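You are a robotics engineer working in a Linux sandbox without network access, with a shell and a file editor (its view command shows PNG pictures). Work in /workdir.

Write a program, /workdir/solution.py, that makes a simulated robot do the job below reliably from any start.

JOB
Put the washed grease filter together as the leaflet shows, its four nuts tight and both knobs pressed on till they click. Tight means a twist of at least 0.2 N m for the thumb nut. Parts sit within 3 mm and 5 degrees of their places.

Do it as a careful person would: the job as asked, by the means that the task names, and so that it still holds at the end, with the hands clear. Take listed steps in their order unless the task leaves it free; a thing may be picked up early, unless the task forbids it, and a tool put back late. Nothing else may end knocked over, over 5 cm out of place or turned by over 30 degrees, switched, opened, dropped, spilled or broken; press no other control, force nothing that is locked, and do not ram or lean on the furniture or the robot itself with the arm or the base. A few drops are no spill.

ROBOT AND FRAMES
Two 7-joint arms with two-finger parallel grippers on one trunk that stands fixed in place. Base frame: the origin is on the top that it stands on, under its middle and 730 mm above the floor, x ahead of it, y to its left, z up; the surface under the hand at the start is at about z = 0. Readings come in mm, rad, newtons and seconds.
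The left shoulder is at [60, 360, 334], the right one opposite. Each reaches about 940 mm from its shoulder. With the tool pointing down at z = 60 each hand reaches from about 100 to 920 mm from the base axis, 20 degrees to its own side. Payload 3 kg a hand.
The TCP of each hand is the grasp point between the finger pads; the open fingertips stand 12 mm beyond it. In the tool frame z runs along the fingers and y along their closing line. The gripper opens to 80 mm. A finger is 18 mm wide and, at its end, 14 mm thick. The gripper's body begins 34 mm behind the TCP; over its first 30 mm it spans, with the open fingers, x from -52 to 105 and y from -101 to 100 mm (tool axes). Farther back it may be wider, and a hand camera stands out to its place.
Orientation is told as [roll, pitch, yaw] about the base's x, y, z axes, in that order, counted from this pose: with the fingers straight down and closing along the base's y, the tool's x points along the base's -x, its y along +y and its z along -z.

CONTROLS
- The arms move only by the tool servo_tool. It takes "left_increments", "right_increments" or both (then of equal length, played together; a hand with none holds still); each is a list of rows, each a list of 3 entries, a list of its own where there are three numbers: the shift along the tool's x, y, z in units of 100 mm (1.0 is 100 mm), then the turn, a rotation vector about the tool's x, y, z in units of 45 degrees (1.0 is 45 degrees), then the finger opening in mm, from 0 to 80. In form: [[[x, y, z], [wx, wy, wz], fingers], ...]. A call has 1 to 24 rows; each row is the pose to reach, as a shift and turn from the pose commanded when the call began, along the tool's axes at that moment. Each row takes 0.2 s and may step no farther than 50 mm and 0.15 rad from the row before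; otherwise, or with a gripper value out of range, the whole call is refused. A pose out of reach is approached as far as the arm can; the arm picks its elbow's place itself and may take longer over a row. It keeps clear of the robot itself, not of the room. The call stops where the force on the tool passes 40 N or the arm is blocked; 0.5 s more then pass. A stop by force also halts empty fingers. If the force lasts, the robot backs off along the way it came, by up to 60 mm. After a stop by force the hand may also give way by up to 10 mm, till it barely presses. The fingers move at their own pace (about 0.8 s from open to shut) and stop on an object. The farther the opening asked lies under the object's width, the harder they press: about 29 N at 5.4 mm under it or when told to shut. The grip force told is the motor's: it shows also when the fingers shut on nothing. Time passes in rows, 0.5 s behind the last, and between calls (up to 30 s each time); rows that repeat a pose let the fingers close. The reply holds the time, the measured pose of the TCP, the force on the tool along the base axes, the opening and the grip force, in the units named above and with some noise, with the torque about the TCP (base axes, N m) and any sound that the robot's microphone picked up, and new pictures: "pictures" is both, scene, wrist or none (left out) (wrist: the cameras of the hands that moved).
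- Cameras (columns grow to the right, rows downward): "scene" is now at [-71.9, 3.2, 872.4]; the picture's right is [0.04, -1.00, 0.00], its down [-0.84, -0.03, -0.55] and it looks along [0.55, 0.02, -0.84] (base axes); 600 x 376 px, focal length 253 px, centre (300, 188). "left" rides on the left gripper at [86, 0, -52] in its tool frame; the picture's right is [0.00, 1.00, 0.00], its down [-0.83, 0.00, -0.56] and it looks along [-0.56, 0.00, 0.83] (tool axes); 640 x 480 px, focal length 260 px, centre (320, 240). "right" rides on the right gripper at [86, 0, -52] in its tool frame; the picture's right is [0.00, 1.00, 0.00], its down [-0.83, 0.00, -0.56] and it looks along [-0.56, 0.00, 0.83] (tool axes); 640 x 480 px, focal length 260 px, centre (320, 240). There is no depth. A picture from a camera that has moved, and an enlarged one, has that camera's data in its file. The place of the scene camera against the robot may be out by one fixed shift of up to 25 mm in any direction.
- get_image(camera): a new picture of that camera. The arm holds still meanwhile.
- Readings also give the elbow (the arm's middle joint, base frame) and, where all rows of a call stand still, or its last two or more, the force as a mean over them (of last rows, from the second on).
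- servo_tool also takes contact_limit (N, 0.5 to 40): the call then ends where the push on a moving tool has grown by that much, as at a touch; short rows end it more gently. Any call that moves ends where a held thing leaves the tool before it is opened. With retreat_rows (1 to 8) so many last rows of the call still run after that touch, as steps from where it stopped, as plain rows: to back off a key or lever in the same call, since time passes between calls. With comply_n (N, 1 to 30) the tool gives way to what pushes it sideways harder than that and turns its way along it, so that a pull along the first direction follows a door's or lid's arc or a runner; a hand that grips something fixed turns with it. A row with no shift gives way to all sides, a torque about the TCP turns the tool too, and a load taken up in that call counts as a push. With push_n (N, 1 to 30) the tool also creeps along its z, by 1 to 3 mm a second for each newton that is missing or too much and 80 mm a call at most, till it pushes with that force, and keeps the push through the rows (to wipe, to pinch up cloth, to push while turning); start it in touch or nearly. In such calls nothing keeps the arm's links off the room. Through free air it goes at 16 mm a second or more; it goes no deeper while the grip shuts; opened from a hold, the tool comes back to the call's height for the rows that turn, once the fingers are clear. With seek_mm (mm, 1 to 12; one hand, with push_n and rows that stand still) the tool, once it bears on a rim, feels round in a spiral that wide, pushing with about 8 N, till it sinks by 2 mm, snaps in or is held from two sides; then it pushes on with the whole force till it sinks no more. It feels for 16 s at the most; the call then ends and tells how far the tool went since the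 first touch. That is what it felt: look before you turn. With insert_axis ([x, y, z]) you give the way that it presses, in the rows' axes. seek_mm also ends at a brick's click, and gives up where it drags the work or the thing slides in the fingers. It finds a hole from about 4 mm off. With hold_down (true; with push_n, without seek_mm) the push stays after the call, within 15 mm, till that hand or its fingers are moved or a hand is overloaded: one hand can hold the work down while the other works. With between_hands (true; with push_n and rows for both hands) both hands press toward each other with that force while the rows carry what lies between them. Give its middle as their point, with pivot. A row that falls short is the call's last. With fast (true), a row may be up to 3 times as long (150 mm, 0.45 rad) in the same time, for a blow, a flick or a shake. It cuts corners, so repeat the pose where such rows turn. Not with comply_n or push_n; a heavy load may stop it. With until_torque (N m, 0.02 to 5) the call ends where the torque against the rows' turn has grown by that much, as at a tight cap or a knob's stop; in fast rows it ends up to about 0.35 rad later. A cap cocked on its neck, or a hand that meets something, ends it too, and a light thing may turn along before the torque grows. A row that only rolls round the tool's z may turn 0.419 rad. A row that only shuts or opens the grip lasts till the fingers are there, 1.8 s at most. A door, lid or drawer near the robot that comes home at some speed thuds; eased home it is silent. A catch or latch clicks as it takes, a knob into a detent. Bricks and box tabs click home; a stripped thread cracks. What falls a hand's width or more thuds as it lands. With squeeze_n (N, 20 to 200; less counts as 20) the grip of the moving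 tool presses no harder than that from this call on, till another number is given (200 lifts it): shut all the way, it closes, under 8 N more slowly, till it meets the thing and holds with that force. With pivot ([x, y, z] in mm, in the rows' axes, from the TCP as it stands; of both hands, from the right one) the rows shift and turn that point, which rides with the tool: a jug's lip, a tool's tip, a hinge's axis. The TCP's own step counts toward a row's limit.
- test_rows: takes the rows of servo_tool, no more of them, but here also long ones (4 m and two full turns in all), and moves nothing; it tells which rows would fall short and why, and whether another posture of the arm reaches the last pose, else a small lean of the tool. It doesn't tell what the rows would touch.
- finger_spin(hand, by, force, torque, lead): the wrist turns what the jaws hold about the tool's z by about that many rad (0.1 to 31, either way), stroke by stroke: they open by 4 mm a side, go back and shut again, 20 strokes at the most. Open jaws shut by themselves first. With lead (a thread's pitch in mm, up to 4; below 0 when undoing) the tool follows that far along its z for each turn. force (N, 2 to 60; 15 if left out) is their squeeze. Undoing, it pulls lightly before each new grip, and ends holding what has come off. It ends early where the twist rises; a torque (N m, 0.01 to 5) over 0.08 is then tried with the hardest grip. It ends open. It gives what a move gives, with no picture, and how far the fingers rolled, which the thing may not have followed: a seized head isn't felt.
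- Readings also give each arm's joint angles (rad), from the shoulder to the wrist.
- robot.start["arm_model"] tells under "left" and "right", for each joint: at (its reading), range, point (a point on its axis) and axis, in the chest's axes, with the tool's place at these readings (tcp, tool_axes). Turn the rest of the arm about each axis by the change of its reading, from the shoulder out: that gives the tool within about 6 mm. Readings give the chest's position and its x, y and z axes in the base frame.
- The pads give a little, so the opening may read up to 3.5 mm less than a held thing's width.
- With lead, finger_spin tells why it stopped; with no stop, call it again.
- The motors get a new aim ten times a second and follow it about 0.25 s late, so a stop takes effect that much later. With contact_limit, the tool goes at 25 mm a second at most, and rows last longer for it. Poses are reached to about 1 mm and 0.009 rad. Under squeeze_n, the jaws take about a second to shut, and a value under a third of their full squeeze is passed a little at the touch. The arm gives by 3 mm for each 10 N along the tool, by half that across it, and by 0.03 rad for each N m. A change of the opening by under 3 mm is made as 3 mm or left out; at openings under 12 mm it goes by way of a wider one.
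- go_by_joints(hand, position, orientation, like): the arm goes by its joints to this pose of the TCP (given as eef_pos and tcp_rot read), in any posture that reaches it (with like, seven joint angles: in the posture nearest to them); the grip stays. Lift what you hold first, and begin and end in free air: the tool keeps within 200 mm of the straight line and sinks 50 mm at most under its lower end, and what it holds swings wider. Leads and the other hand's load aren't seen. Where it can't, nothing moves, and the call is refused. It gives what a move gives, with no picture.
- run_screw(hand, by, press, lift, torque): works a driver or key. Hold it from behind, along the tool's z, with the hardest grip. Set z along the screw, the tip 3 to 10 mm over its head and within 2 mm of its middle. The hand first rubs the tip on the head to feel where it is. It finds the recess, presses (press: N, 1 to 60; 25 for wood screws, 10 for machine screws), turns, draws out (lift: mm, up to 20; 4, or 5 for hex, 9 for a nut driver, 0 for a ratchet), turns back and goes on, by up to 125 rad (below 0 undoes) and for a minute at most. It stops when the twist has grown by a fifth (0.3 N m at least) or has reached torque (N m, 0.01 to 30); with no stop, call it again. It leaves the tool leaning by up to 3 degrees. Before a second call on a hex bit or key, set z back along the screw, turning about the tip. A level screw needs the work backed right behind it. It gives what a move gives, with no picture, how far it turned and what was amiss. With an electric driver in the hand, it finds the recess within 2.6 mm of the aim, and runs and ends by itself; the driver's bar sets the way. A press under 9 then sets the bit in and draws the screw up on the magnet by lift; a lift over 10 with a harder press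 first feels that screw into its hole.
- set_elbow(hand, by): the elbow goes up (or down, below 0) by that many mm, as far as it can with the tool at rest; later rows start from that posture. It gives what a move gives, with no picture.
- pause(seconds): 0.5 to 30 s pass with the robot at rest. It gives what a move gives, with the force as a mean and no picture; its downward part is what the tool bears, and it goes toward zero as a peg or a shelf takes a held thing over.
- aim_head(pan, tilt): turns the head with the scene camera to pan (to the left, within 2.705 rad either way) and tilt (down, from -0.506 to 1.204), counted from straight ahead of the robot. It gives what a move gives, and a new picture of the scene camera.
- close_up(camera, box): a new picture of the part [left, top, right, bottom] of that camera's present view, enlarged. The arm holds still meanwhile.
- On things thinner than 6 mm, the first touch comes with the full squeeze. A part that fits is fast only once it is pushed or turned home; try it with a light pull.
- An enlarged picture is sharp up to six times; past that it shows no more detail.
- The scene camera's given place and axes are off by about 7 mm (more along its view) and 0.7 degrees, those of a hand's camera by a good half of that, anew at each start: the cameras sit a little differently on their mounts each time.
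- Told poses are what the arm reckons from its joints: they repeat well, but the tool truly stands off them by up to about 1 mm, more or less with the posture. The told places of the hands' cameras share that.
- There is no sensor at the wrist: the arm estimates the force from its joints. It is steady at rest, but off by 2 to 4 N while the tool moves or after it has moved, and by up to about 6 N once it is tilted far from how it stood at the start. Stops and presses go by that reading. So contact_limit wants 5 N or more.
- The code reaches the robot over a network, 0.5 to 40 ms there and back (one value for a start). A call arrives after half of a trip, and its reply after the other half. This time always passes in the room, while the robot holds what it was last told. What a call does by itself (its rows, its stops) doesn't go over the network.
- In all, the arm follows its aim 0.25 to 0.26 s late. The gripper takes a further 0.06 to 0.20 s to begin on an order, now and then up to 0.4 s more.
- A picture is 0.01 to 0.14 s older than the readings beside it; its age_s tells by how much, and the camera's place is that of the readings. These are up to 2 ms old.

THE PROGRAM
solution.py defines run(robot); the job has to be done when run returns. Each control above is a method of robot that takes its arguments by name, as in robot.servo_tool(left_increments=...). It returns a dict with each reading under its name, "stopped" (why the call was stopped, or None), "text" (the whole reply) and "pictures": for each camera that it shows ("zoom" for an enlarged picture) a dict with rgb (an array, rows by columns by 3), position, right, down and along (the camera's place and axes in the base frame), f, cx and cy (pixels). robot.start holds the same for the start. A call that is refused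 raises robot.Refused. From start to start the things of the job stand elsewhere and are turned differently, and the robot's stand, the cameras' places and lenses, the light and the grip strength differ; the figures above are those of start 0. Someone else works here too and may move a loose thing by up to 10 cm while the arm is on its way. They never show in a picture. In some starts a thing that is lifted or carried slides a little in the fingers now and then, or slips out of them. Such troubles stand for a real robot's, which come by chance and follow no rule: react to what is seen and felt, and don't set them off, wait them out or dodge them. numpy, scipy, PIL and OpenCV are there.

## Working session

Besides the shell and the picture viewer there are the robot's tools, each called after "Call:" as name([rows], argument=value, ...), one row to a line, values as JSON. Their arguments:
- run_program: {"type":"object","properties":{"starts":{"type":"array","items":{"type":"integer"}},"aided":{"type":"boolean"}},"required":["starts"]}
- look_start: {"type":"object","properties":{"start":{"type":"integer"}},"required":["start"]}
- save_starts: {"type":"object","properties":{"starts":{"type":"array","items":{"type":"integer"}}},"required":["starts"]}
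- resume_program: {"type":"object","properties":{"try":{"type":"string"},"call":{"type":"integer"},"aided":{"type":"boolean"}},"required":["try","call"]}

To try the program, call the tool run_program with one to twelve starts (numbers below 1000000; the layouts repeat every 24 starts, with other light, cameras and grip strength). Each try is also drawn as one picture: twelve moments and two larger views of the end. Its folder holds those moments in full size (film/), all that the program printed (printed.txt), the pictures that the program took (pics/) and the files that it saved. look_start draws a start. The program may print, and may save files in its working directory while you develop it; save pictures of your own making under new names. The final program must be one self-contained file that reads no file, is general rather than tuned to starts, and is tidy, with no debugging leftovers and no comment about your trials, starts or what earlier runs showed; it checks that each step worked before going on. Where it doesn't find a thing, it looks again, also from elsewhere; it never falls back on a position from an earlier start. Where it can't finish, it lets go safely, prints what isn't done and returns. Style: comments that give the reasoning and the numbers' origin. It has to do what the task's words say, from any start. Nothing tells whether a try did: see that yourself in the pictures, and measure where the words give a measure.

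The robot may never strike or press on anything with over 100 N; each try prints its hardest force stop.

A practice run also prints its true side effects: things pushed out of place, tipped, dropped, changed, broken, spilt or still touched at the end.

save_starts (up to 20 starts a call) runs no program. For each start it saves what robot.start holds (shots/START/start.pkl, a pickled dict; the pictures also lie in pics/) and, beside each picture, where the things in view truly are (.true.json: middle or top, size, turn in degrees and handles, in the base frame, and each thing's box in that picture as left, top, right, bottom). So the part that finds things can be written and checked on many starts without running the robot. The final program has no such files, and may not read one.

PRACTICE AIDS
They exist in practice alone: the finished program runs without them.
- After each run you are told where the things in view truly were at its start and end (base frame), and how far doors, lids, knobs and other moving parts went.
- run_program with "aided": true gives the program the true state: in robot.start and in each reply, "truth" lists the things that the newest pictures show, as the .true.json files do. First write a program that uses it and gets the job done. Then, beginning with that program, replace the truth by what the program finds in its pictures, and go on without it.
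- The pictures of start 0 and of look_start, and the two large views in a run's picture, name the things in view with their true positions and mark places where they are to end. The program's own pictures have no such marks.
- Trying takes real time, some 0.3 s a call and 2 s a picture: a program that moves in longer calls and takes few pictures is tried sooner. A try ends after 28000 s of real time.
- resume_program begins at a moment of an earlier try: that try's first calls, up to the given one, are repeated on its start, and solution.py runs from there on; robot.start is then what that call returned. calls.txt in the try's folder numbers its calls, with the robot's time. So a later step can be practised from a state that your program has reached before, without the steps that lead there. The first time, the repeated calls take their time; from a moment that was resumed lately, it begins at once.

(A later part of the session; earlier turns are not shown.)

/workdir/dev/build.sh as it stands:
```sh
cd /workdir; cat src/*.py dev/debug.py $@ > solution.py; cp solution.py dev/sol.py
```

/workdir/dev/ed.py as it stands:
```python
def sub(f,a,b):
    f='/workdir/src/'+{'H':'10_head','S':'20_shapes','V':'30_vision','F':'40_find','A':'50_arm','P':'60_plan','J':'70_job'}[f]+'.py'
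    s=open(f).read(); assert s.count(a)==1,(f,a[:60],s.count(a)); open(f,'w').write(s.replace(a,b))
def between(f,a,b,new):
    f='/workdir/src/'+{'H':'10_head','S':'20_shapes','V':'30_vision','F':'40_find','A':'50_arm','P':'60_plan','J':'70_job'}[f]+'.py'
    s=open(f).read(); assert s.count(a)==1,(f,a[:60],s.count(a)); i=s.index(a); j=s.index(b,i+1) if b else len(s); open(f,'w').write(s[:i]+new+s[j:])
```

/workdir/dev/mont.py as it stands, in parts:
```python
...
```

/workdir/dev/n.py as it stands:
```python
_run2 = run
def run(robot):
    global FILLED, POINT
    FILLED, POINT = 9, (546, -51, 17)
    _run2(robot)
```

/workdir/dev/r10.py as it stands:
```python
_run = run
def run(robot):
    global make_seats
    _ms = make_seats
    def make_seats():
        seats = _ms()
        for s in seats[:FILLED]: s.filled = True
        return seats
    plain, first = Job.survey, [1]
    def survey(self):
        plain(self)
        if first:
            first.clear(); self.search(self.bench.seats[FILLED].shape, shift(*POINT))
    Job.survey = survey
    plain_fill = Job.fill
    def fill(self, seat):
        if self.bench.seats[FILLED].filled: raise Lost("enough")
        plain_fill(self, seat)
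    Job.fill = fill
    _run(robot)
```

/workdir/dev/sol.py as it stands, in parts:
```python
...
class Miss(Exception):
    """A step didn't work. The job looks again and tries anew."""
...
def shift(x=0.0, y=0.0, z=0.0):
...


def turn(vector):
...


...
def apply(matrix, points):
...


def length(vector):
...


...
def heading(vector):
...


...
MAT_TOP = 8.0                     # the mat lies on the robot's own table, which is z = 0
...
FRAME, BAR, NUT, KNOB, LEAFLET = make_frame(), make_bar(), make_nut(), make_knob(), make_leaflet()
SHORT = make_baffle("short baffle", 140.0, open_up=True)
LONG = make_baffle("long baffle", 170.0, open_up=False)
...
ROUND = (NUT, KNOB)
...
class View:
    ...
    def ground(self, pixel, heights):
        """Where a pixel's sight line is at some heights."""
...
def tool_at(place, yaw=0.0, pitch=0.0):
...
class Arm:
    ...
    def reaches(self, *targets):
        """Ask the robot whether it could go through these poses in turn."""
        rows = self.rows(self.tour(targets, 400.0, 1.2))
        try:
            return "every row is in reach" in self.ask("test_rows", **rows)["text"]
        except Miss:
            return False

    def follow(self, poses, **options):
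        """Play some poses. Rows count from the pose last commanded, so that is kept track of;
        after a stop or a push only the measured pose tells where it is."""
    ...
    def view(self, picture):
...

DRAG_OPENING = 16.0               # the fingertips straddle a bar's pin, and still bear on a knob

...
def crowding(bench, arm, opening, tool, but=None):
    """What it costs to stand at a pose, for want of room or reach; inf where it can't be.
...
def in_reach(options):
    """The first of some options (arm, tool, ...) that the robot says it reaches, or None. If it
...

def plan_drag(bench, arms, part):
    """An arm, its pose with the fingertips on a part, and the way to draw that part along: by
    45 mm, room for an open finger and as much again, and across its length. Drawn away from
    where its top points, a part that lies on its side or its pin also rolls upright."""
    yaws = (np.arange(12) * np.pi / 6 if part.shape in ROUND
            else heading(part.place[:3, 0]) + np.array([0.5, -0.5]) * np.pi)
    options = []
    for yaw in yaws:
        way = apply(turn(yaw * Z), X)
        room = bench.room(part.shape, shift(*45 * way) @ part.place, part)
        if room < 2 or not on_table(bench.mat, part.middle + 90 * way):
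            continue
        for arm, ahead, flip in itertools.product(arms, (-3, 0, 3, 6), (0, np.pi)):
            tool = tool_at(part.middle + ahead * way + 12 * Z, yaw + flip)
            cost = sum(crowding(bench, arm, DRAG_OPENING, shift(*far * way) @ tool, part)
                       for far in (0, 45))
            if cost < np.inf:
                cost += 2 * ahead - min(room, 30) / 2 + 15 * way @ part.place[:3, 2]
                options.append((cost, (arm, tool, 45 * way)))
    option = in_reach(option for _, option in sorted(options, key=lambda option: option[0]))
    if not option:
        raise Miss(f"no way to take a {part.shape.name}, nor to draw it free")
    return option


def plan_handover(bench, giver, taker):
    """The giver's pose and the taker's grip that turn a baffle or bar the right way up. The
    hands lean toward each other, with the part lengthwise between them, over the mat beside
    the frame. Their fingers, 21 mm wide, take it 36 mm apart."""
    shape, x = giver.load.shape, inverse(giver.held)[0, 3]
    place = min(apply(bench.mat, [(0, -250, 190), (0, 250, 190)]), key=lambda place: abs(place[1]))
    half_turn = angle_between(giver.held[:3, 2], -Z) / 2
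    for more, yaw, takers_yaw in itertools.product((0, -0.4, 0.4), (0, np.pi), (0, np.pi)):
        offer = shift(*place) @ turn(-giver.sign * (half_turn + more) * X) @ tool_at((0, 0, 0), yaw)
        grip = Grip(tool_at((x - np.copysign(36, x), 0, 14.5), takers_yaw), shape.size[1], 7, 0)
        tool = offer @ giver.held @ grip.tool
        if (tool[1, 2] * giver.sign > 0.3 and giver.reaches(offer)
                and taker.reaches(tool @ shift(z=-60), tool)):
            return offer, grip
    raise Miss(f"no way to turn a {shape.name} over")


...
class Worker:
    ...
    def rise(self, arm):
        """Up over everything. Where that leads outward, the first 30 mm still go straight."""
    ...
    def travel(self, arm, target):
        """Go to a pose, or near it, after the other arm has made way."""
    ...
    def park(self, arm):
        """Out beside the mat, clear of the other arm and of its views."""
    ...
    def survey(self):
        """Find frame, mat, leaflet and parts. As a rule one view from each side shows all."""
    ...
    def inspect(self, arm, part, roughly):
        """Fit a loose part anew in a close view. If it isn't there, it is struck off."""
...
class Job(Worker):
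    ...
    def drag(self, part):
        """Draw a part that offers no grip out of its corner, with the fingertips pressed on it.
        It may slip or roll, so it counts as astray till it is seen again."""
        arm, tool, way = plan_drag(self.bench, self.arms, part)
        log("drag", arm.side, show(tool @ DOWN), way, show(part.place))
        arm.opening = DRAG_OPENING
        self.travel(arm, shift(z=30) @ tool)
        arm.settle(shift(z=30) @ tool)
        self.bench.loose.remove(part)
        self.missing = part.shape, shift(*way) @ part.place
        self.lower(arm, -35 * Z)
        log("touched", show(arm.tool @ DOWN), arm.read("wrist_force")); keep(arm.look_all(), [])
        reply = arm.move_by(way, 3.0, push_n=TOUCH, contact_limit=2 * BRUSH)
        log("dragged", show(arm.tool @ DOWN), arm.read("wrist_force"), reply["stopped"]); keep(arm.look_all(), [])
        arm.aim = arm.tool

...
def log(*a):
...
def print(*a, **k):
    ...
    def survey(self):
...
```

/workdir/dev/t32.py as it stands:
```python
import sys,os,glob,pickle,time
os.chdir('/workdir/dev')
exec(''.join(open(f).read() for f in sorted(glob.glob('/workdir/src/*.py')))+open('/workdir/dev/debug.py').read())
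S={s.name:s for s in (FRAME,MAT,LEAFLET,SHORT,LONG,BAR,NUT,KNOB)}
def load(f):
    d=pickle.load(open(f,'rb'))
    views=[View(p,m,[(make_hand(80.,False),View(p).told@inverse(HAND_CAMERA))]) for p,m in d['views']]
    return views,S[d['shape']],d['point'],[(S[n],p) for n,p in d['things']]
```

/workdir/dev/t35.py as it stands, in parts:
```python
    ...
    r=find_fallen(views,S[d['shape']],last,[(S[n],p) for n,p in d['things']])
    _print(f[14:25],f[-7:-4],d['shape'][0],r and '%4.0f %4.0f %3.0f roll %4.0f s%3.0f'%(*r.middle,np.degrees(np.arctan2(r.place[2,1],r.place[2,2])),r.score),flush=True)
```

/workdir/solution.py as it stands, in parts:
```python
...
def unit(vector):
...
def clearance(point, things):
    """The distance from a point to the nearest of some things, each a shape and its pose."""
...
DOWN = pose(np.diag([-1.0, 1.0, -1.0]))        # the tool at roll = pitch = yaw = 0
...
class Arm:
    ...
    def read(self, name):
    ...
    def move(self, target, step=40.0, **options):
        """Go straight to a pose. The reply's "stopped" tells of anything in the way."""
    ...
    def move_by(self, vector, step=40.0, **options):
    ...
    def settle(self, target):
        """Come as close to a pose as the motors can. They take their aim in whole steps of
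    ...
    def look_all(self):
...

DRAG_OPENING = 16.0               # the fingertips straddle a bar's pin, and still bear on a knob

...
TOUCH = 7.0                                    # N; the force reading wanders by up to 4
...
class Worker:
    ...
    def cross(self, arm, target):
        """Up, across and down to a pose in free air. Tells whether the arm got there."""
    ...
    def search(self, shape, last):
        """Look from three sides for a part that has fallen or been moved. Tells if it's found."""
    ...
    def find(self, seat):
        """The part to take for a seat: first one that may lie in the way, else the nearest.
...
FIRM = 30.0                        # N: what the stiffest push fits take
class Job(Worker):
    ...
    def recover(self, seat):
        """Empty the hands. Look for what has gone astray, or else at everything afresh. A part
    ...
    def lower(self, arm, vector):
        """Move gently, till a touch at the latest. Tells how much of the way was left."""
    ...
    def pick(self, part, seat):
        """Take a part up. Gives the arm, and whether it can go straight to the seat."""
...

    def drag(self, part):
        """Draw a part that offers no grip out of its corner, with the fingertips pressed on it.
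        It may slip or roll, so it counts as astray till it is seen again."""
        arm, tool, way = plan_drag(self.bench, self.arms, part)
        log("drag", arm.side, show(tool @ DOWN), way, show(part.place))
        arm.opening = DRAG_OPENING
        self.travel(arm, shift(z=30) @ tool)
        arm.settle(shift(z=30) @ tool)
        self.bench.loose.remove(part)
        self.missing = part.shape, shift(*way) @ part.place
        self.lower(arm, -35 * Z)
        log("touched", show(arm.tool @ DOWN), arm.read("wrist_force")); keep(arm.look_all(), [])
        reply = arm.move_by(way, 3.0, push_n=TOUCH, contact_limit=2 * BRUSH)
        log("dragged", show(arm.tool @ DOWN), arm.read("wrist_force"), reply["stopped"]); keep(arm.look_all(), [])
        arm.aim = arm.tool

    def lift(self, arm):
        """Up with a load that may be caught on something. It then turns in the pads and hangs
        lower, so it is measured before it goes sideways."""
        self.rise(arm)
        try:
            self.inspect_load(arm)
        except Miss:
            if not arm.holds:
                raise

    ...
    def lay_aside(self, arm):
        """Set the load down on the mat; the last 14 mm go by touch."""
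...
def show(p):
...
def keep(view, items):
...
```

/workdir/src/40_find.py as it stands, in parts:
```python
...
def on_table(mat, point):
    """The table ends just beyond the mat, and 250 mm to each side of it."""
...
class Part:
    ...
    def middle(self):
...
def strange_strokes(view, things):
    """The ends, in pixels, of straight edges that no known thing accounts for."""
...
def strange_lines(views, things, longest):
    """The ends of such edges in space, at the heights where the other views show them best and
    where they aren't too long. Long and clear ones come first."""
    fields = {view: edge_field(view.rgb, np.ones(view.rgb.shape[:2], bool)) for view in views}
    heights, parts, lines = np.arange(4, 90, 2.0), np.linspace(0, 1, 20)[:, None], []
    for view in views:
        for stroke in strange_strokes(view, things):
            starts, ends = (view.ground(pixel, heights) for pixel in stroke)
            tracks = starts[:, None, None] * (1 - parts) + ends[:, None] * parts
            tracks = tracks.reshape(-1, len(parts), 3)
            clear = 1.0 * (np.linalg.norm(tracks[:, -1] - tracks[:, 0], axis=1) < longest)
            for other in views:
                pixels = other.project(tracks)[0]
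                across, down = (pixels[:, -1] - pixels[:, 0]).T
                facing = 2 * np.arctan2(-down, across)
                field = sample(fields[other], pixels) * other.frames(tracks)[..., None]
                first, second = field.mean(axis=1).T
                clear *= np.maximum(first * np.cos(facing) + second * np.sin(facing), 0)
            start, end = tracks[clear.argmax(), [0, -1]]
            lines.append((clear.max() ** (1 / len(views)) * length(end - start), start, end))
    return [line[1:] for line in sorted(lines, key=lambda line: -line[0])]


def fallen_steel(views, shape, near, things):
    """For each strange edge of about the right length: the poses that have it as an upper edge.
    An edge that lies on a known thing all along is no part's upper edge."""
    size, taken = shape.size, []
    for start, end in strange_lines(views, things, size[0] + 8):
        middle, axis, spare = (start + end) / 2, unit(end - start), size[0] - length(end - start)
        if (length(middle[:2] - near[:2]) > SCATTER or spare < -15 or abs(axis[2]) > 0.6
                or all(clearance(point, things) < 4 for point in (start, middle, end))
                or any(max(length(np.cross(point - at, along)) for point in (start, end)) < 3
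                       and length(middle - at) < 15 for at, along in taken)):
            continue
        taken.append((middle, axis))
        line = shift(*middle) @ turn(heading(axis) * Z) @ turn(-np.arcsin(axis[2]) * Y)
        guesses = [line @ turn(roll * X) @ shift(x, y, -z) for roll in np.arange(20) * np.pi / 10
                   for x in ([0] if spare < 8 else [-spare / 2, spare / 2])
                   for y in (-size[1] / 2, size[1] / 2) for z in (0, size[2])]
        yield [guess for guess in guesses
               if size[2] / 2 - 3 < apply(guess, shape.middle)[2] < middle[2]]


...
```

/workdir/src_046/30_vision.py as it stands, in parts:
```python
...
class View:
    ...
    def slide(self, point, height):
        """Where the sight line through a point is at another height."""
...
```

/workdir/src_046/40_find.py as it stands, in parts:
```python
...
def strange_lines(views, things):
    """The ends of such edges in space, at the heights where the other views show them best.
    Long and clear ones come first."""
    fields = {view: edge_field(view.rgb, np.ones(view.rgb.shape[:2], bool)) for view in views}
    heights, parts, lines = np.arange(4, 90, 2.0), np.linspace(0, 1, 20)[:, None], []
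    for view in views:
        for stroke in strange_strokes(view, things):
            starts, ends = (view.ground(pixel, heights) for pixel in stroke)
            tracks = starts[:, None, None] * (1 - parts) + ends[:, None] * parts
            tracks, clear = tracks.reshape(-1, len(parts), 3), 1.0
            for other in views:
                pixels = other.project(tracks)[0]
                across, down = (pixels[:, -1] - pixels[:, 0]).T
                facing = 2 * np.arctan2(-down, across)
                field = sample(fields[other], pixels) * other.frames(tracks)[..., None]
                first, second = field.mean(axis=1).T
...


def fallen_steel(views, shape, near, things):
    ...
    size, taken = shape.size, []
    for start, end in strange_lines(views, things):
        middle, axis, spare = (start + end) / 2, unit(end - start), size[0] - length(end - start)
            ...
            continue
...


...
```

```bash
cd /workdir/dev && cat > t33.py <<'E'
from t32 import *
views,shape,last,things=load('/workdir/runs/047_start16/search000.pkl')
L=strange_lines(views,things,312)
for a,b in L[:16]: print(a.round(),b.round())
g=shift(549.6,-51,19.3)@turn(np.radians(91)*Z)@turn(np.radians(-134)*X)@shift(*-BAR.middle)
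print(apply(g,[(0,y,z) for y in (-12,12) for z in (0,8)]))
print([v.eye for v in views])
for v in views:
    print('view')
    for s in strange_strokes(v,things):
        a,b=(v.ground(p,np.array([25.]))[0] for p in s)
        if 520<a[0]<600 and 520<b[0]<600: print(a.round(),b.round())
cv2.imwrite('/workdir/v/a.png',np.vstack([cv2.resize(np.clip(255*(v.rgb[140:280,100:540,::-1]/255)**.7,0,255).astype(np.uint8),None,fx=2.5,fy=2.5) for v in views]))
E
python3 t33.py
```

```text
[688.  23.   4.] [689. 320.   4.]
[ 547. -216.    4.] [545.  24.   4.]
[ 546. -216.    4.] [544.  -7.   4.]
[ 548. -193.   52.] [545.  89.  54.]
[ 548. -175.   54.] [544.  90.  58.]
[ 687. -419.    4.] [ 687. -258.    4.]
[521.  79.  24.] [347.  83.  16.]
[525.  86.  14.] [368.  84.  16.]
[544. -41.   4.] [544. 116.   4.]
[ 548. -183.   54.] [545.   9.  52.]
[688. 215.   4.] [685. 416.   4.]
[ 534. -111.   64.] [533.  74.  62.]
[ 534. -110.   66.] [533.  74.  60.]
[518.  83.  20.] [415.  86.  16.]
[523.  84.  30.] [427.  79.  38.]
[521.  81.  36.] [429.  81.  36.]
[[544.68 -51.09  31.23]
 [538.93 -51.19  25.67]
 [561.35 -50.79  13.97]
 [555.6  -50.9    8.41]]
[array([446.35,  15.5 , 329.13]), array([546.35, -55.39, 329.73]), array([ 445.46, -125.39,  328.82])]
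view
[ 559. -195.   25.] [556.  99.  25.]
[ 548. -130.   25.] [544.  82.  25.]
[ 552. -127.   25.] [547.   7.  25.]
[556. -13.  25.] [555. 100.  25.]
[ 547. -130.   25.] [545.  82.  25.]
[ 549. -129.   25.] [549.   7.  25.]
[ 559. -120.   25.] [556. -14.  25.]
[ 557. -198.   25.] [ 556. -102.   25.]
view
[ 547. -206.   25.] [545.  19.  25.]
[ 548. -206.   25.] [545. 105.  25.]
[ 546. -206.   25.] [545. -10.  25.]
[544. -42.  25.] [544. 105.  25.]
[ 562. -198.   25.] [561. -83.  25.]
[ 563. -194.   25.] [562. -83.  25.]
[547.  19.  25.] [546. 105.  25.]
view
[ 559. -189.   25.] [555.  22.  25.]
[ 558. -125.   25.] [556.   8.  25.]
[549.  19.  25.] [549. 104.  25.]
[548.  19.  25.] [547. 104.  25.]
```

View /workdir/v/a.png

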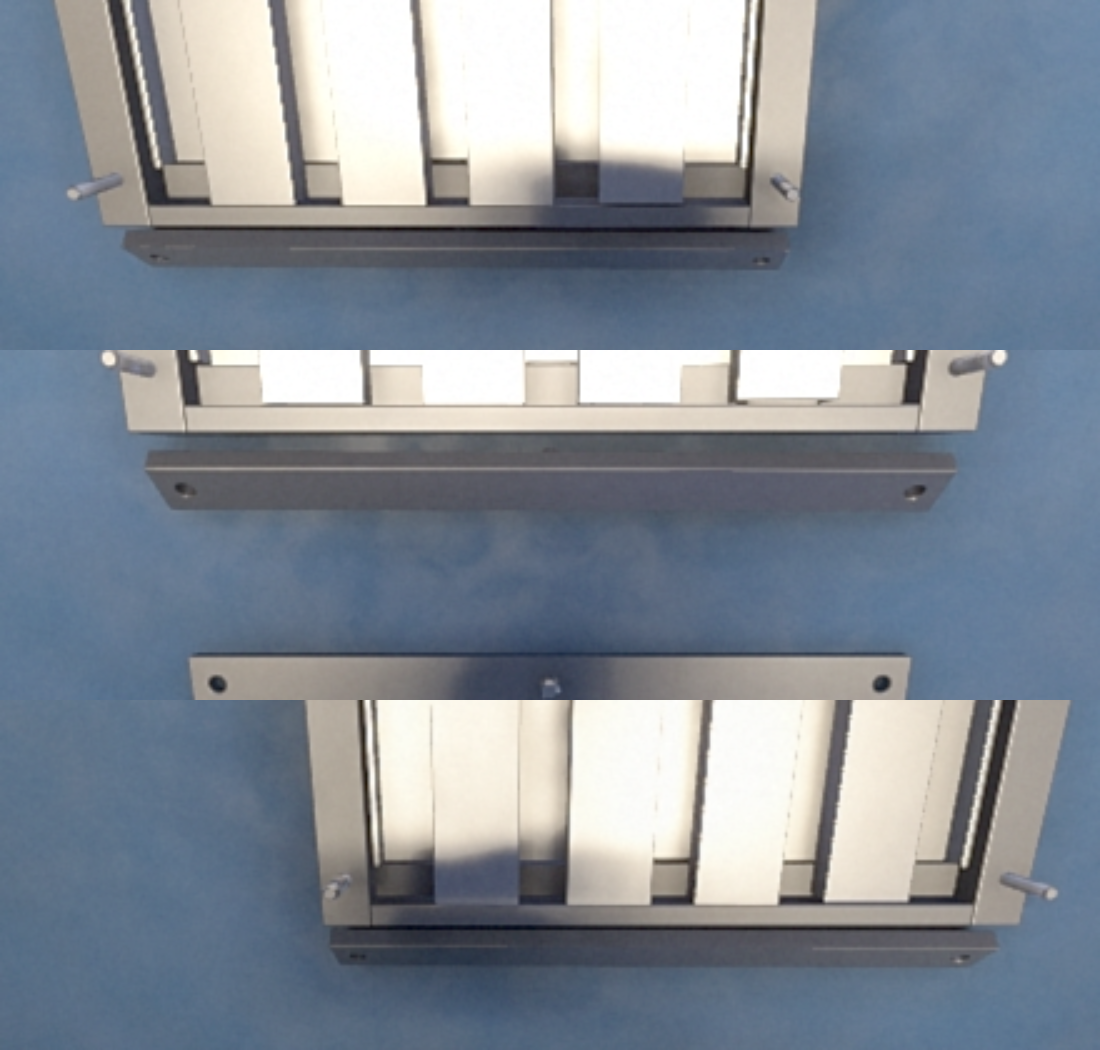

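```bash
cd /workdir && cp src_046/40_find.py src/40_find.py && grep -n -A6 "def slide" src/30_vision.py && PYTHONPATH=dev python3 - <<'E'
from ed import *
sub("F", '''    """The ends of such edges in space, at the heights where the other views show them best.
    Long and clear ones come first."""''', '''    """Such edges in space: the view and both ends, at the heights where the other views show
    them best. Long and clear ones come first."""''')
sub("F", '''length(end - start), start, end))''', '''length(end - start), view, start, end))''')
sub("F", '''    for start, end in strange_lines(views, things):''', '''    for view, start, end in strange_lines(views, things):''')
sub("F", '''    An edge that lies on a known thing all along is no part's upper edge."""''', '''    An edge that lies on a known thing all along is no part's upper edge. Beside others that run
    the same way its height may be mistaken, so each pose is also tried down on the mat."""''')
sub("F", '''        yield [guess for guess in guesses
               if size[2] / 2 - 3 < apply(guess, shape.middle)[2] < middle[2]]
''', '''        guesses = [guess for guess in guesses if apply(guess, shape.middle)[2] < middle[2]]
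        gaps = [apply(guess, shape.points)[:, 2].min() - MAT_TOP for guess in guesses]
        guesses += [shift(*view.slide(middle, middle[2] - gap) - middle) @ guess
                    for guess, gap in zip(guesses, gaps) if abs(gap) > 4 and abs(axis[2]) < 0.05]
        yield [guess for guess in guesses if apply(guess, shape.middle)[2] > size[2] / 2 - 3]
''')
E
cd dev; sed -i 's/for f in sorted(glob.glob(.\/workdir\/runs\/\*\/search\*.pkl.))\[::-1\]:/for f in sorted(glob.glob("\/workdir\/runs\/*\/search*.pkl"))[::-1][int(sys.argv[2])::2]:/; s/,flush=True)$/,round(time.time()-t),flush=True)/' t35.py; export OMP_NUM_THREADS=1 OPENBLAS_NUM_THREADS=1; (timeout 300 python3 t35.py src 0 > /tmp/b.txt &  timeout 300 python3 t35.py src 1 > /tmp/c.txt; wait); sort -r /tmp/b.txt /tmp/c.txt
```

```text
43:    def slide(self, point, height):
44-        """Where the sight line through a point is at another height."""
45-        return self.eye + (point - self.eye) * (height - self.eye[2]) / (point[2] - self.eye[2])
46-
47-    def ground(self, pixel, heights):
48-        """Where a pixel's sight line is at some heights."""
49-        point = apply(self.camera, (*(pixel - self.centre), self.focal))
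047_start16 000 c  550  -51  19 roll -134 s180 70
042_start83 073 l  605  287  16 roll   -1 s212 22
042_start83 002 s  452 -106  39 roll   49 s174 32
042_start81 087 l  344  479  13 roll  -12 s206 24
042_start81 042 s  382 -365  16 roll   -4 s192 16
042_start80 045 s  577 -516  16 roll   -1 s186 18
042_start78 002 s  449 -293  15 roll   -0 s221 23
042_start77 022 s  511 -237  15 roll   -2 s152 20
042_start76 076 l  672  111  16 roll   -1 s217 27
042_start73 032 s  389 -358  16 roll    0 s250 17
039_start59 133 c  474   89  46 roll   -1 s248 45
039_start59 128 c  475   88  46 roll    0 s249 31
039_start59 022 s  377 -309  16 roll    0 s198 17
039_start56 054 s  575 -516  15 roll   -1 s248 18
039_start56 028 s  542 -360  16 roll   -2 s269 18
039_start56 002 s  441 -348  16 roll   -0 s286 20
039_start55 046 s  594 -441  15 roll   11 s228 19
039_start48 085 l  601  482  12 roll   -9 s172 17
035_start35 144 c  371    6  63 roll  165 s165 55
035_start35 083 l  333  305  11 roll  -12 s126 29
035_start33 111 c  645   39  13 roll   -2 s237 52
```

```bash
cd /workdir && sh dev/build.sh dev/r10.py dev/n.py
```

```text
(no output)
```

Call:
resume_program(try="046_start16", call=314, aided=false)

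```text
start 16: the program ran to its end; ended at 642 s after 71 calls; force stops 0; side effects: none; picture: runs/048_start16/film.png
truly, at the start (base frame, mm): filter frame middle [437.0, -52.0, 37.0], turned 91.0 degrees; short baffle middle [652.0, -337.0, 16.0], turned -5.0 degrees; short baffle middle [567.0, -308.0, 16.0], turned -179.0 degrees; short baffle middle [501.0, -309.0, 16.0], turned -179.0 degrees; short baffle middle [444.0, -426.0, 16.0], turned 1.0 degrees; short baffle middle [364.0, -340.0, 16.0], turned -162.0 degrees; long baffle middle [613.0, 272.0, 16.0], turned -18.0 degrees; long baffle middle [524.0, 221.0, 16.0], turned -179.0 degrees; long baffle middle [454.0, 220.0, 16.0], turned -179.0 degrees; long baffle middle [326.0, 426.0, 12.0], turned 163.0 degrees; clamp bar middle [632.0, -50.0, 18.0], turned 91.0 degrees; clamp bar middle [576.0, -50.0, 18.0], turned 91.0 degrees; lifting knob middle [369.0, -449.0, 20.0], turned 18.0 degrees; lifting knob middle [551.0, -419.0, 20.0], turned -71.0 degrees; thumb nut middle [407.0, 370.0, 16.0], turned 79.0 degrees; thumb nut middle [311.0, 182.0, 11.0], turned -179.0 degrees
truly, at the end (base frame, mm): filter frame middle [437.0, -52.0, 37.0], turned 91.0 degrees; short baffle middle [437.0, 4.0, 24.0], turned -89.0 degrees; short baffle middle [437.0, 59.0, 24.0], turned 91.0 degrees; short baffle middle [439.0, -164.0, 24.0], turned -89.0 degrees; short baffle middle [437.0, -52.0, 24.0], turned 91.0 degrees; short baffle middle [439.0, -108.0, 24.0], turned -90.0 degrees; long baffle middle [439.0, -80.0, 32.0], turned 91.0 degrees; long baffle middle [436.0, 31.0, 32.0], turned -89.0 degrees; long baffle middle [439.0, -136.0, 32.0], turned -89.0 degrees;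 long baffle middle [438.0, -24.0, 32.0], turned -90.0 degrees; clamp bar middle [632.0, -50.0, 18.0], turned 91.0 degrees; clamp bar middle [364.0, -52.0, 50.0], turned 91.0 degrees; lifting knob middle [369.0, -449.0, 20.0], turned 18.0 degrees; lifting knob middle [551.0, -419.0, 20.0], turned -71.0 degrees; thumb nut middle [407.0, 370.0, 16.0], turned 79.0 degrees; thumb nut middle [311.0, 182.0, 11.0], turned -179.0 degrees
Trying again: no way to take a clamp bar.
Giving up: enough.
Not done: clamp bar, thumb nut, thumb nut, thumb nut, thumb nut, knob, knob.
```

```bash
cd /workdir; cut -c1-230 runs/048_start16/log.txt | head -60; ls runs/048_start16 | tr '\n' ' '; md5sum solution.py final.py final_046.py
```

```text
  36 parts t0.8(329 137) c0.7(633 -50) k0.5(551 -419) k0.5(368 -449)
  47 parts t0.9(405 370) t0.9(326 136) t0.8(572 396) c0.7(633 -50) k0.5(551 -419) k0.5(368 -449) t0.5(308 181)
 148 fallen [(0.6, 178, 178, True, '(550 -51 19)', 'roll -131'), (0.6, 178, 178, True, '(550 -51 19)', 'roll -131'), (0.57, 158, 135, np.False_, '(538 -46 39)', 'roll -99'), (0.48, 134, 134, np.False_, '(549 -55 23)', 'roll -86')]
k1 k2 k3  170 inspect clamp bar 0.58 (553.9 -50.9 22.7|-97.2 -98.0 45.6) was (554.1 -50.9 22.5|-97.9 -98.7 44.8)
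k4  174 drag right (547.3 -50.9 31.6|0.0 0.0 0.5) [45.    0.38  0.  ] (553.9 -50.9 22.7|-97.2 -98.0 45.6)
 181 touched (546.6 -51.0 44.3|0.1 0.1 0.5) [-1.4, 0.7, -0.1]
k5  187 dragged (591.5 -50.6 38.0|-0.0 0.2 0.5) [-1.7, -1.9, 0.0] None
k6  188 >> Trying again: no way to take a clamp bar.
 257 fallen [(0.65, 242, 242, True, '(576 -51 12)', 'roll -2'), (0.65, 242, 242, True, '(576 -51 12)', 'roll -2'), (0.65, 242, 242, True, '(576 -51 12)', 'roll -2'), (0.65, 242, 242, True, '(576 -51 12)', 'roll -2')]
k7 k8 k9  282 inspect clamp bar 0.73 (576.0 -50.0 7.8|-2.3 -2.3 90.3) was (576.6 -50.5 7.4|-1.9 -1.9 90.4)
k10  284 pick right True (0.0 0.0 14.5|0.0 0.0 0.0) 30.0
 286 inspect clamp bar 0.67 (575.3 -50.2 8.5|-0.7 -0.5 90.4) was (576.1 -50.0 7.8|-2.3 -2.3 90.3)
k11  291 shut 23.7 25.0 (0.0 -0.6 -0.4|-0.2 -0.1 -0.0)
 294 load 0.73 (1.4 0.5 -0.2|-0.4 -0.1 0.1) in hand (1.4 0.6 14.3|-0 gap 23.7
k12  298 load 0.73 (1.3 -0.5 0.0|-0.1 0.3 -0.1) in hand (2.8 0.1 14.3|-0 gap 23.7
k13  298 frame 0.71 186 (-0.1 -0.2 0.5|-0.2 0.0 -0.3) q3 0.28 sag 1
k14  303 load 0.68 (-1.1 0.3 0.4|-0.0 -0.5 0.1) in hand (1.6 0.4 14.7|-0 gap 23.7
k15  311 lowered [-2.9, 2.7, -2.8] (-0.0 -0.2 1.1|-0.2 0.1 -0.1)
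 311 over True (-0.0 -0.2 1.1|-0.2 0.1 -0.1)
 317 confirm clamp bar 0.59 (2.1 -0.2 0.1|-1.1 0.3 -0.1) frame 0.62
k16 k17  317 >> Giving up: enough.
 321 >> Not done: clamp bar, thumb nut, thumb nut, thumb nut, thumb nut, knob, knob.
calls.txt film film.png k001.jpg k002.jpg k003.jpg k004.jpg k005.jpg k006.jpg k007.jpg k008.jpg k009.jpg k010.jpg k011.jpg k012.jpg k013.jpg k014.jpg k015.jpg k016.jpg k017.jpg log.txt pics printed.txt search000.pkl search006.pkl solution.py 3643c86f4cab610aa1d557b564fe1d6c  solution.py
484cc6f174d1690e4fc47d422aca7d28  final.py
484cc6f174d1690e4fc47d422aca7d28  final_046.py
```

```bash
cd /workdir && python3 dev/mont.py 2 0.9 1 runs/048_start16/k005.jpg runs/048_start16/k006.jpg; cat > dev/r13.py <<'E'
def run(robot):
    job = Job(robot); job.survey(); bench = job.bench
    for shape in (LONG, SHORT, BAR, NUT, KNOB):
        try:
            part = max((p for p in bench.loose if p.shape is shape), key=lambda p: p.merit)
            arm = min(job.arms, key=lambda arm: abs(length(part.middle - arm.shoulder) - 550))
            arm.opening = 60.0
            job.travel(arm, tool_at(part.middle + (40, 0, 170), 0, 0.3))
            job.inspect(arm, part, roughly=True)
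            t = _time.time(); log("before", shape.name, part.middle)
            job.drag(part)
            for arm in job.arms: job.rise(arm)
        except Miss as miss:
            print("miss", miss)
    for arm in job.arms: job.park(arm)
E
sh dev/build.sh dev/r13.py
```

```text
(no output)
```

View /workdir/v/a.png

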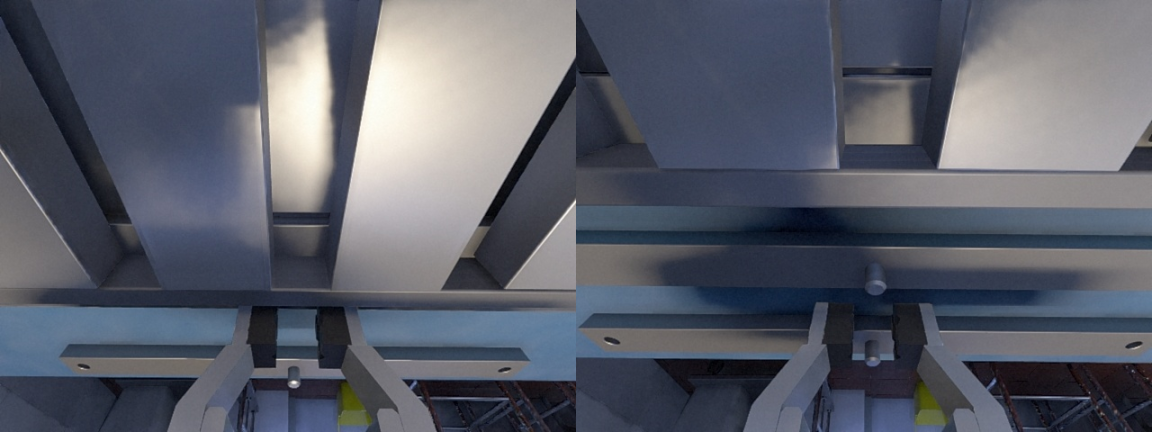

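Call:
resume_program(try="046_start19", call=1, aided=false)

```text
start 19: the program ran to its end; ended at 103 s after 55 calls; force stops 1, the hardest at 40 N; side effects: none; picture: runs/049_start19/film.png
truly, at the start (base frame, mm): filter frame middle [450.0, 4.0, 37.0], turned 89.0 degrees; short baffle middle [596.0, -438.0, 16.0], turned -87.0 degrees; short baffle middle [572.0, -255.0, 16.0], turned 179.0 degrees; short baffle middle [506.0, -254.0, 16.0], turned 179.0 degrees; short baffle middle [440.0, -253.0, 16.0], turned 179.0 degrees; short baffle middle [330.0, -334.0, 16.0], turned 51.0 degrees; long baffle middle [614.0, 274.0, 16.0], turned 179.0 degrees; long baffle middle [544.0, 275.0, 16.0], turned 179.0 degrees; long baffle middle [474.0, 276.0, 16.0], turned 179.0 degrees; long baffle middle [404.0, 277.0, 16.0], turned 179.0 degrees; clamp bar middle [645.0, 2.0, 18.0], turned 89.0 degrees; clamp bar middle [589.0, 2.0, 18.0], turned 89.0 degrees; lifting knob middle [654.0, -292.0, 20.0], turned 167.0 degrees; lifting knob middle [392.0, -435.0, 20.0], turned -27.0 degrees; thumb nut middle [398.0, 432.0, 16.0], turned 4.0 degrees; thumb nut middle [678.0, 373.0, 16.0], turned -61.0 degrees
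truly, at the end (base frame, mm): filter frame middle [450.0, 4.0, 37.0], turned 89.0 degrees; short baffle middle [596.0, -438.0, 16.0], turned -87.0 degrees; short baffle middle [572.0, -255.0, 16.0], turned 179.0 degrees; short baffle middle [506.0, -254.0, 16.0], turned 179.0 degrees; short baffle middle [403.0, -252.0, 16.0], turned 179.0 degrees; short baffle middle [330.0, -334.0, 16.0], turned 51.0 degrees; long baffle middle [614.0, 274.0, 16.0], turned 179.0 degrees; long baffle middle [544.0, 275.0, 16.0], turned 179.0 degrees; long baffle middle [474.0, 276.0, 16.0], turned 179.0 degrees; long baffle middle [404.0, 277.0, 16.0], turned 179.0 degrees; clamp bar middle [645.0, 2.0, 18.0], turned 89.0 degrees; clamp bar middle [589.0, 2.0, 18.0], turned 89.0 degrees; lifting knob middle [656.0, -308.0, 20.0], turned -166.0 degrees; lifting knob middle [392.0, -435.0, 20.0], turned -27.0 degrees; thumb nut middle [398.0, 432.0, 16.0], turned 4.0 degrees; thumb nut middle [678.0, 373.0, 16.0], turned -61.0 degrees
miss no way to take a long baffle, nor to draw it free
miss no way to take a clamp bar, nor to draw it free
```

```bash
cd /workdir; cut -c1-250 runs/049_start19/log.txt | head -40; ls runs/049_start19 | tr '\n' ' '
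```

```text
  28 parts c0.7(645 0) c0.7(589 1) s0.7(440 -253) s0.7(331 -333) s0.6(506 -254) s0.6(572 -256) k0.6(655 -292) k0.4(392 -435) t0.2(700 227)
  39 parts t0.9(395 432) l0.9(401 277) l0.8(472 276) t0.8(659 438) l0.8(612 275) t0.8(676 374) k0.8(653 -289) l0.8(541 275) c0.7(645 0) c0.7(589 1) s0.7(440 -253) s0.7(331 -333) s0.6(506 -254) s0.6(572 -256) t0.6(328 333) k0.4(392 -435)
  61 inspect long baffle 0.83 (405.2 277.7 8.0|-1.8 -1.7 89.3) was (401.2 277.6 7.3|1.7 1.7 89.1)
k1   61 before long baffle [404.88 277.73  15.95]
  61 >> miss no way to take a long baffle, nor to draw it free
  64 inspect short baffle 0.73 (441.0 -252.6 8.5|0.5 0.4 89.1) was (439.9 -253.7 7.8|1.6 1.6 89.0)
k2   64 before short baffle [ 441.09 -252.59   16.51]
  64 drag right (444.1 -252.6 28.5|0.0 0.0 179.1) [-44.99   0.72   0.  ] (441.0 -252.6 8.5|0.5 0.4 89.1)
  77 touched (443.5 -253.1 24.3|0.0 0.4 178.9) [2.7, -1.7, 2.4]
k3   84 dragged (399.8 -252.7 22.9|-0.3 0.2 178.8) [6.4, 0.8, 6.9] None
k4   97 inspect clamp bar 0.72 (645.2 1.2 8.0|-2.4 -2.3 89.2) was (645.8 1.0 8.2|-0.3 -0.3 89.1)
k5   97 before clamp bar [644.99   1.16  12.76]
  97 >> miss no way to take a clamp bar, nor to draw it free
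 102 inspect thumb nut 0.88 (397.8 432.6 8.5|-0.7 -2.5 -0.5) was (396.0 432.7 7.8|-1.4 -0.5 -0.1)
k6  102 before thumb nut [397.39 432.77  18.97]
 104 drag left (394.8 434.3 31.0|0.0 0.0 -30.0) [ 38.97 -22.5    0.  ] (397.4 432.8 8.5|-0.0 -0.0 -0.5)
 111 touched (395.0 434.3 36.0|0.0 0.0 -29.9) [-4.4, 1.1, 11.6]
k7  113 !! stop3: the force on the tool p None
 113 dragged (396.4 433.0 36.0|0.0 0.0 -30.0) [-0.5, 1.1, 1.1] stop3: the force on the tool p
k8  120 inspect knob 0.88 (655.1 -291.8 8.1|-0.0 -0.5 0.1) was (653.7 -289.3 8.0|0.1 -0.0 -1.2)
k9  120 before knob [ 654.94 -291.81   24.62]
 122 drag right (654.9 -288.8 36.6|0.0 0.0 90.0) [ -0. -45.   0.] (654.9 -291.8 8.1|-0.0 -0.0 0.1)
 131 touched (655.9 -288.6 44.5|-0.3 0.1 90.2) [0.4, 0.3, 1.9]
k10  138 dragged (655.0 -333.2 42.2|-0.3 0.1 90.2) [1.1, 0.4, 3.4] None
k11 
calls.txt film film.png k001.jpg k002.jpg k003.jpg k004.jpg k005.jpg k006.jpg k007.jpg k008.jpg k009.jpg k010.jpg k011.jpg log.txt pics printed.txt solution.py 
```

```bash
cd /workdir && PYTHONPATH=dev python3 - <<'E'
from ed import *
between("P", '''def plan_drag(''', '''def plan_handover(''', '''def plan_drag(bench, arms, part):
    """An arm, its pose with the fingertips on a baffle or bar, and the way to draw that across
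    its length: 45 mm, twice the room that an open finger needs. Drawn away from where its top
    points, a part that lies on its side or on its pin also rolls upright."""
    options = []
    for yaw in heading(part.place[:3, 0]) + np.array([0.5, -0.5]) * np.pi:
        across = apply(turn(yaw * Z), X)
        way = 45 * across
        room = bench.room(part.shape, shift(*way) @ part.place, part)
        if room < 2 or not on_table(bench.mat, part.middle + 2 * way):
            continue
        for arm, ahead, flip in itertools.product(arms, (-3, 0, 3, 6), (0, np.pi)):
            tool = tool_at(part.middle + ahead * across + 12 * Z, yaw + flip)
            cost = sum(crowding(bench, arm, DRAG_OPENING, at, part)
                       for at in (tool, shift(*way) @ tool))
            if cost < np.inf:
                cost += 2 * ahead - min(room, 30) / 2 + 15 * across @ part.place[:3, 2]
                options.append((cost, (arm, tool, way)))
    option = in_reach(option for _, option in sorted(options, key=lambda option: option[0]))
    if not option:
        raise Miss(f"no way to take a {part.shape.name}, nor to draw it free")
    return option


''')
sub("P", "# the fingertips straddle a bar's pin, and still bear on a knob", "# twice the width of a bar's pin, which the fingertips straddle")
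sub("J", '''        except Miss:
            self.drag(part)
            raise
''', '''        except Miss:
            if part.shape not in ROUND:
                self.drag(part)
            raise
''')
sub("J", '''        """Draw a part that offers no grip out of its corner, with the fingertips pressed on it.
        It may slip or roll, so it counts as astray till it is seen again."""''', '''        """Draw a baffle or bar that offers no grip out into the open, with the fingertips
        pressed on it. It may lag or roll, so it counts as astray till it is seen again."""''')
E
cat > dev/r13.py <<'E'
def run(robot):
    job = Job(robot); job.survey(); bench = job.bench
    for shape, most in ((LONG, 3), (BAR, 1)):
      for part in [p for p in bench.loose if p.shape is shape]:
        try:
            if not most: break
            plan_drag(bench, job.arms, part)
            arm = min(job.arms, key=lambda arm: abs(length(part.middle - arm.shoulder) - 550))
            arm.opening = 60.0
            job.travel(arm, tool_at(part.middle + (40, 0, 170), 0, 0.3))
            job.inspect(arm, part, roughly=True)
            log("before", shape.name, part.middle)
            job.drag(part); most -= 1
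            for arm in job.arms: job.rise(arm)
        except Miss as miss:
            print("miss", miss)
    for arm in job.arms: job.park(arm)
E
sh dev/build.sh dev/r13.py
```

```text
(no output)
```

Call:
resume_program(try="046_start18", call=1, aided=false)

```text
start 18: the program ran to its end; ended at 72 s after 52 calls; force stops 1, the hardest at 40 N; side effects: none; picture: runs/050_start18/film.png
truly, at the start (base frame, mm): filter frame middle [440.0, 50.0, 37.0], turned 90.0 degrees; short baffle middle [638.0, -241.0, 16.0], turned -165.0 degrees; short baffle middle [568.0, -208.0, 16.0], turned -180.0 degrees; short baffle middle [502.0, -208.0, 16.0], turned -180.0 degrees; short baffle middle [436.0, -208.0, 16.0], turned -180.0 degrees; short baffle middle [352.0, -290.0, 16.0], turned -161.0 degrees; long baffle middle [655.0, 431.0, 16.0], turned -8.0 degrees; long baffle middle [480.0, 518.0, 15.0], turned 24.0 degrees; long baffle middle [459.0, 322.0, 16.0], turned -180.0 degrees; long baffle middle [326.0, 361.0, 16.0], turned 93.0 degrees; clamp bar middle [667.0, 120.0, 18.0], turned -94.0 degrees; clamp bar middle [579.0, 50.0, 18.0], turned 90.0 degrees; lifting knob middle [479.0, -362.0, 20.0], turned -19.0 degrees; lifting knob middle [371.0, -143.0, 20.0], turned 6.0 degrees; thumb nut middle [394.0, 253.0, 16.0], turned 155.0 degrees; thumb nut middle [337.0, 507.0, 16.0], turned 33.0 degrees
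truly, at the end (base frame, mm): filter frame middle [440.0, 50.0, 37.0], turned 90.0 degrees; short baffle middle [638.0, -241.0, 16.0], turned -165.0 degrees; short baffle middle [568.0, -208.0, 16.0], turned -180.0 degrees; short baffle middle [502.0, -208.0, 16.0], turned -180.0 degrees; short baffle middle [436.0, -208.0, 16.0], turned -180.0 degrees; short baffle middle [352.0, -290.0, 16.0], turned -161.0 degrees; long baffle middle [653.0, 431.0, 16.0], turned -9.0 degrees; long baffle middle [480.0, 518.0, 15.0], turned 24.0 degrees; long baffle middle [459.0, 322.0, 16.0], turned -180.0 degrees; long baffle middle [326.0, 361.0, 16.0], turned 93.0 degrees; clamp bar middle [667.0, 120.0, 18.0], turned -94.0 degrees; clamp bar middle [579.0, 50.0, 18.0], turned 90.0 degrees; lifting knob middle [479.0, -362.0, 20.0], turned -19.0 degrees; lifting knob middle [371.0, -143.0, 20.0], turned 6.0 degrees; thumb nut middle [394.0, 253.0, 16.0], turned 155.0 degrees; thumb nut middle [337.0, 507.0, 16.0], turned 33.0 degrees
miss no way to take a long baffle, nor to draw it free
```

```bash
cd /workdir; cut -c1-250 runs/050_start18/log.txt | head -40
```

```text
  23 parts k0.8(371 -143) c0.7(580 49) k0.7(478 -363) s0.7(436 -209) s0.6(502 -208) s0.6(352 -290) s0.6(638 -242) s0.6(568 -208)
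  33 parts t0.9(394 252) l0.9(459 321) k0.8(371 -143) t0.8(353 441) l0.8(326 360) t0.7(336 506) c0.7(580 49) t0.7(567 453) k0.7(478 -363) s0.7(436 -209) s0.6(502 -208) s0.6(352 -290) l0.6(655 431) s0.6(638 -242) s0.6(568 -208) c0.3(670 119)
  50 inspect long baffle 0.87 (460.8 321.6 7.9|-2.4 -2.4 90.5) was (459.5 321.1 8.6|-0.7 -0.8 90.4)
k1   50 before long baffle [460.4  321.57  15.94]
  51 drag left (457.4 321.5 27.9|0.0 0.0 0.5) [45.   0.4  0. ] (460.8 321.6 7.9|-2.4 -2.4 90.5)
  55 touched (457.0 321.3 36.6|0.0 0.0 0.4) [0.7, 0.5, -0.6]
k2   59 !! stop4: the force on the tool p None
  59 dragged (462.1 321.8 37.0|0.0 0.0 0.4) [1.8, 0.7, 0.4] stop4: the force on the tool p
k3   63 >> miss no way to take a long baffle, nor to draw it free
  66 inspect long baffle 0.85 (656.9 430.6 7.6|-2.4 -2.1 81.6) was (656.2 431.4 8.2|-1.3 -1.3 81.6)
k4   66 before long baffle [656.5  430.69  15.61]
  66 drag left (659.5 430.3 27.6|0.0 0.0 -8.4) [-44.52   6.55   0.  ] (656.9 430.6 7.6|-2.4 -2.1 81.6)
  75 touched (660.0 430.8 36.8|-0.1 -0.2 -8.5) [0.7, -0.7, 1.3]
k5   82 dragged (614.8 436.7 32.4|-0.1 -0.2 -8.5) [-1.0, 1.0, -0.7] None
k6   90 inspect clamp bar 0.75 (580.8 49.8 8.2|-2.7 -2.6 90.5) was (580.1 49.3 8.1|0.9 1.0 90.2)
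k7   90 before clamp bar [580.6   51.2   12.97]
  90 drag left (577.6 51.2 25.0|0.0 0.0 0.5) [45.    0.38  0.  ] (580.9 51.2 8.2|-2.7 -2.6 90.5)
  97 touched (577.1 50.3 29.7|0.0 -0.1 0.6) [-1.0, -0.1, -0.2]
k8  100 dragged (579.5 50.0 29.5|0.0 -0.1 0.7) [-1.2, 1.9, 0.7] stop3: the force on the tool c
k9 
```

```bash
cd /workdir && PYTHONPATH=dev python3 - <<'E'
from ed import *
between("P", '''def plan_drag(''', '''def plan_handover(''', '''def plan_shove(bench, arms, part):
    """An arm, its pose at a baffle or bar, the way to shove that, and whether from its top.
    A part with its flat side up sticks to the mat if it is pressed on. So it is pushed from an
    end, by up to 130 mm, which brings a place for a grip past the frame's corner. Any other is
    drawn across its length, by twice the room that an open finger needs. Drawn away from where
    its top points, a bar that lies on its pin rolls upright."""
    shape, options = part.shape, []
    flat = part.place[2, 2] * (-1 if shape is SHORT else 1) > 0.9
    least = min(bench.room(shape, part.place, part), 2) - 0.5      # it may slide along something
    for side, far in itertools.product((-1, 1), (130, 65) if flat else (45,)):
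        along = side * unit(part.place[:3, 0] * (1, 1, 0))
        across = np.cross(Z, along)
        way = far * (along if flat else across)
        if (min(bench.room(shape, shift(*share * way) @ part.place, part) for share in (0.5, 1))
                < least or not on_table(bench.mat, part.middle + 2 * way)):
            continue
        free = clearance(part.middle + way + 48 * along * flat, bench.things(part))
        tips = part.middle - (shape.size[0] / 2 + 28) * along * flat
        for arm, aside, flip in itertools.product(arms, (0, -3, 3, -6, 6), (0, np.pi)):
            tool = tool_at(tips + aside * across + 12 * Z, heading(across) + flip)
            cost = sum(crowding(bench, arm, SHOVE_OPENING, shift(*share * way) @ tool, part)
                       for share in (0, 0.5, 1))
            if cost < np.inf:
                cost += abs(aside) + 15 * unit(way) @ part.place[:3, 2] - min(free, 45) + far / 20
                options.append((cost, (arm, tool, way, not flat)))
    option = in_reach(option for _, option in sorted(options, key=lambda option: option[0]))
    if not option:
        raise Miss(f"no way to take a {shape.name}, nor to shove it free")
    return option


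''')
sub("P", "DRAG_OPENING = 16.0               #", "SHOVE_OPENING = 16.0              #")
sub("J", "self.drag(part)", "self.shove(part)")
between("J", '''    def drag(self, part):''', '''    def lift(self, arm):''', '''    def shove(self, part):
        """Move a baffle or bar that offers no grip out into the open, with the fingertips. It
        may lag, turn or roll, so it counts as astray till it is seen again."""
        arm, tool, way, from_top = plan_shove(self.bench, self.arms, part)
        log("shove", arm.side, show(tool @ DOWN), way, from_top, show(part.place))
        arm.opening = SHOVE_OPENING
        self.travel(arm, shift(z=30) @ tool)
        arm.settle(shift(z=30) @ tool)
        self.bench.loose.remove(part)
        self.missing = part.shape, shift(*way) @ part.place
        if self.lower(arm, -30 * Z) > 4 and not from_top:
            raise Miss(f"the fingers met something on their way behind a {part.shape.name}")
        log("touched", show(arm.tool @ DOWN), arm.read("wrist_force")); keep(arm.look_all(), [])
        reply = arm.move_by(way, 2.0, contact_limit=FIRM / 2, **dict(push_n=TOUCH) if from_top else {})
        log("shoved", show(arm.tool @ DOWN), arm.read("wrist_force"), reply["stopped"]); keep(arm.look_all(), [])
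        arm.aim = arm.tool

''')
E
cat > dev/r13.py <<'E'
def run(robot):
    job = Job(robot); job.survey(); bench = job.bench
    arm = job.left
    # set the scene: the near bar against the frame
    arm.opening = 70.0
    job.travel(arm, tool_at((612, 50, 60), 0)); arm.move(tool_at((612, 50, 24), 0)); 
    r = arm.move(tool_at((570, 50, 24), 0), 2.0, contact_limit=12); log("set", show(arm.tool @ DOWN), r["stopped"], arm.read("wrist_force"))
    arm.move_by((10, 0, 0)); job.rise(arm)
    bench.loose = [p for p in bench.loose if p.shape is not BAR or p.middle[0] > 640]
    job.search(BAR, shift(549, 50, 8) @ turn(np.pi / 2 * Z))
    seat = bench.seats[9]
    for _ in range(3):
        try:
            part = job.find(seat); log("found", part.middle)
            arm, direct = job.pick(part, seat); job.lift(arm); log("picked", direct); job.lay_aside(arm); break
        except Miss as miss:
            print("miss", miss); job.recover(seat)
    for part in [p for p in bench.loose if p.shape is LONG]:
        try:
            plan_shove(bench, job.arms, part)
            arm = min(job.arms, key=lambda arm: abs(length(part.middle - arm.shoulder) - 550))
            arm.opening = 60.0
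            job.travel(arm, tool_at(part.middle + (40, 0, 170), 0, 0.3))
            job.inspect(arm, part, roughly=True)
            log("before", part.middle)
            job.shove(part); break
        except Miss as miss:
            print("miss", miss)
    for arm in job.arms: job.park(arm)
E
sh dev/build.sh dev/r13.py; python3 -c "import ast;ast.parse(open('solution.py').read())"
```

```text
(no output)
```

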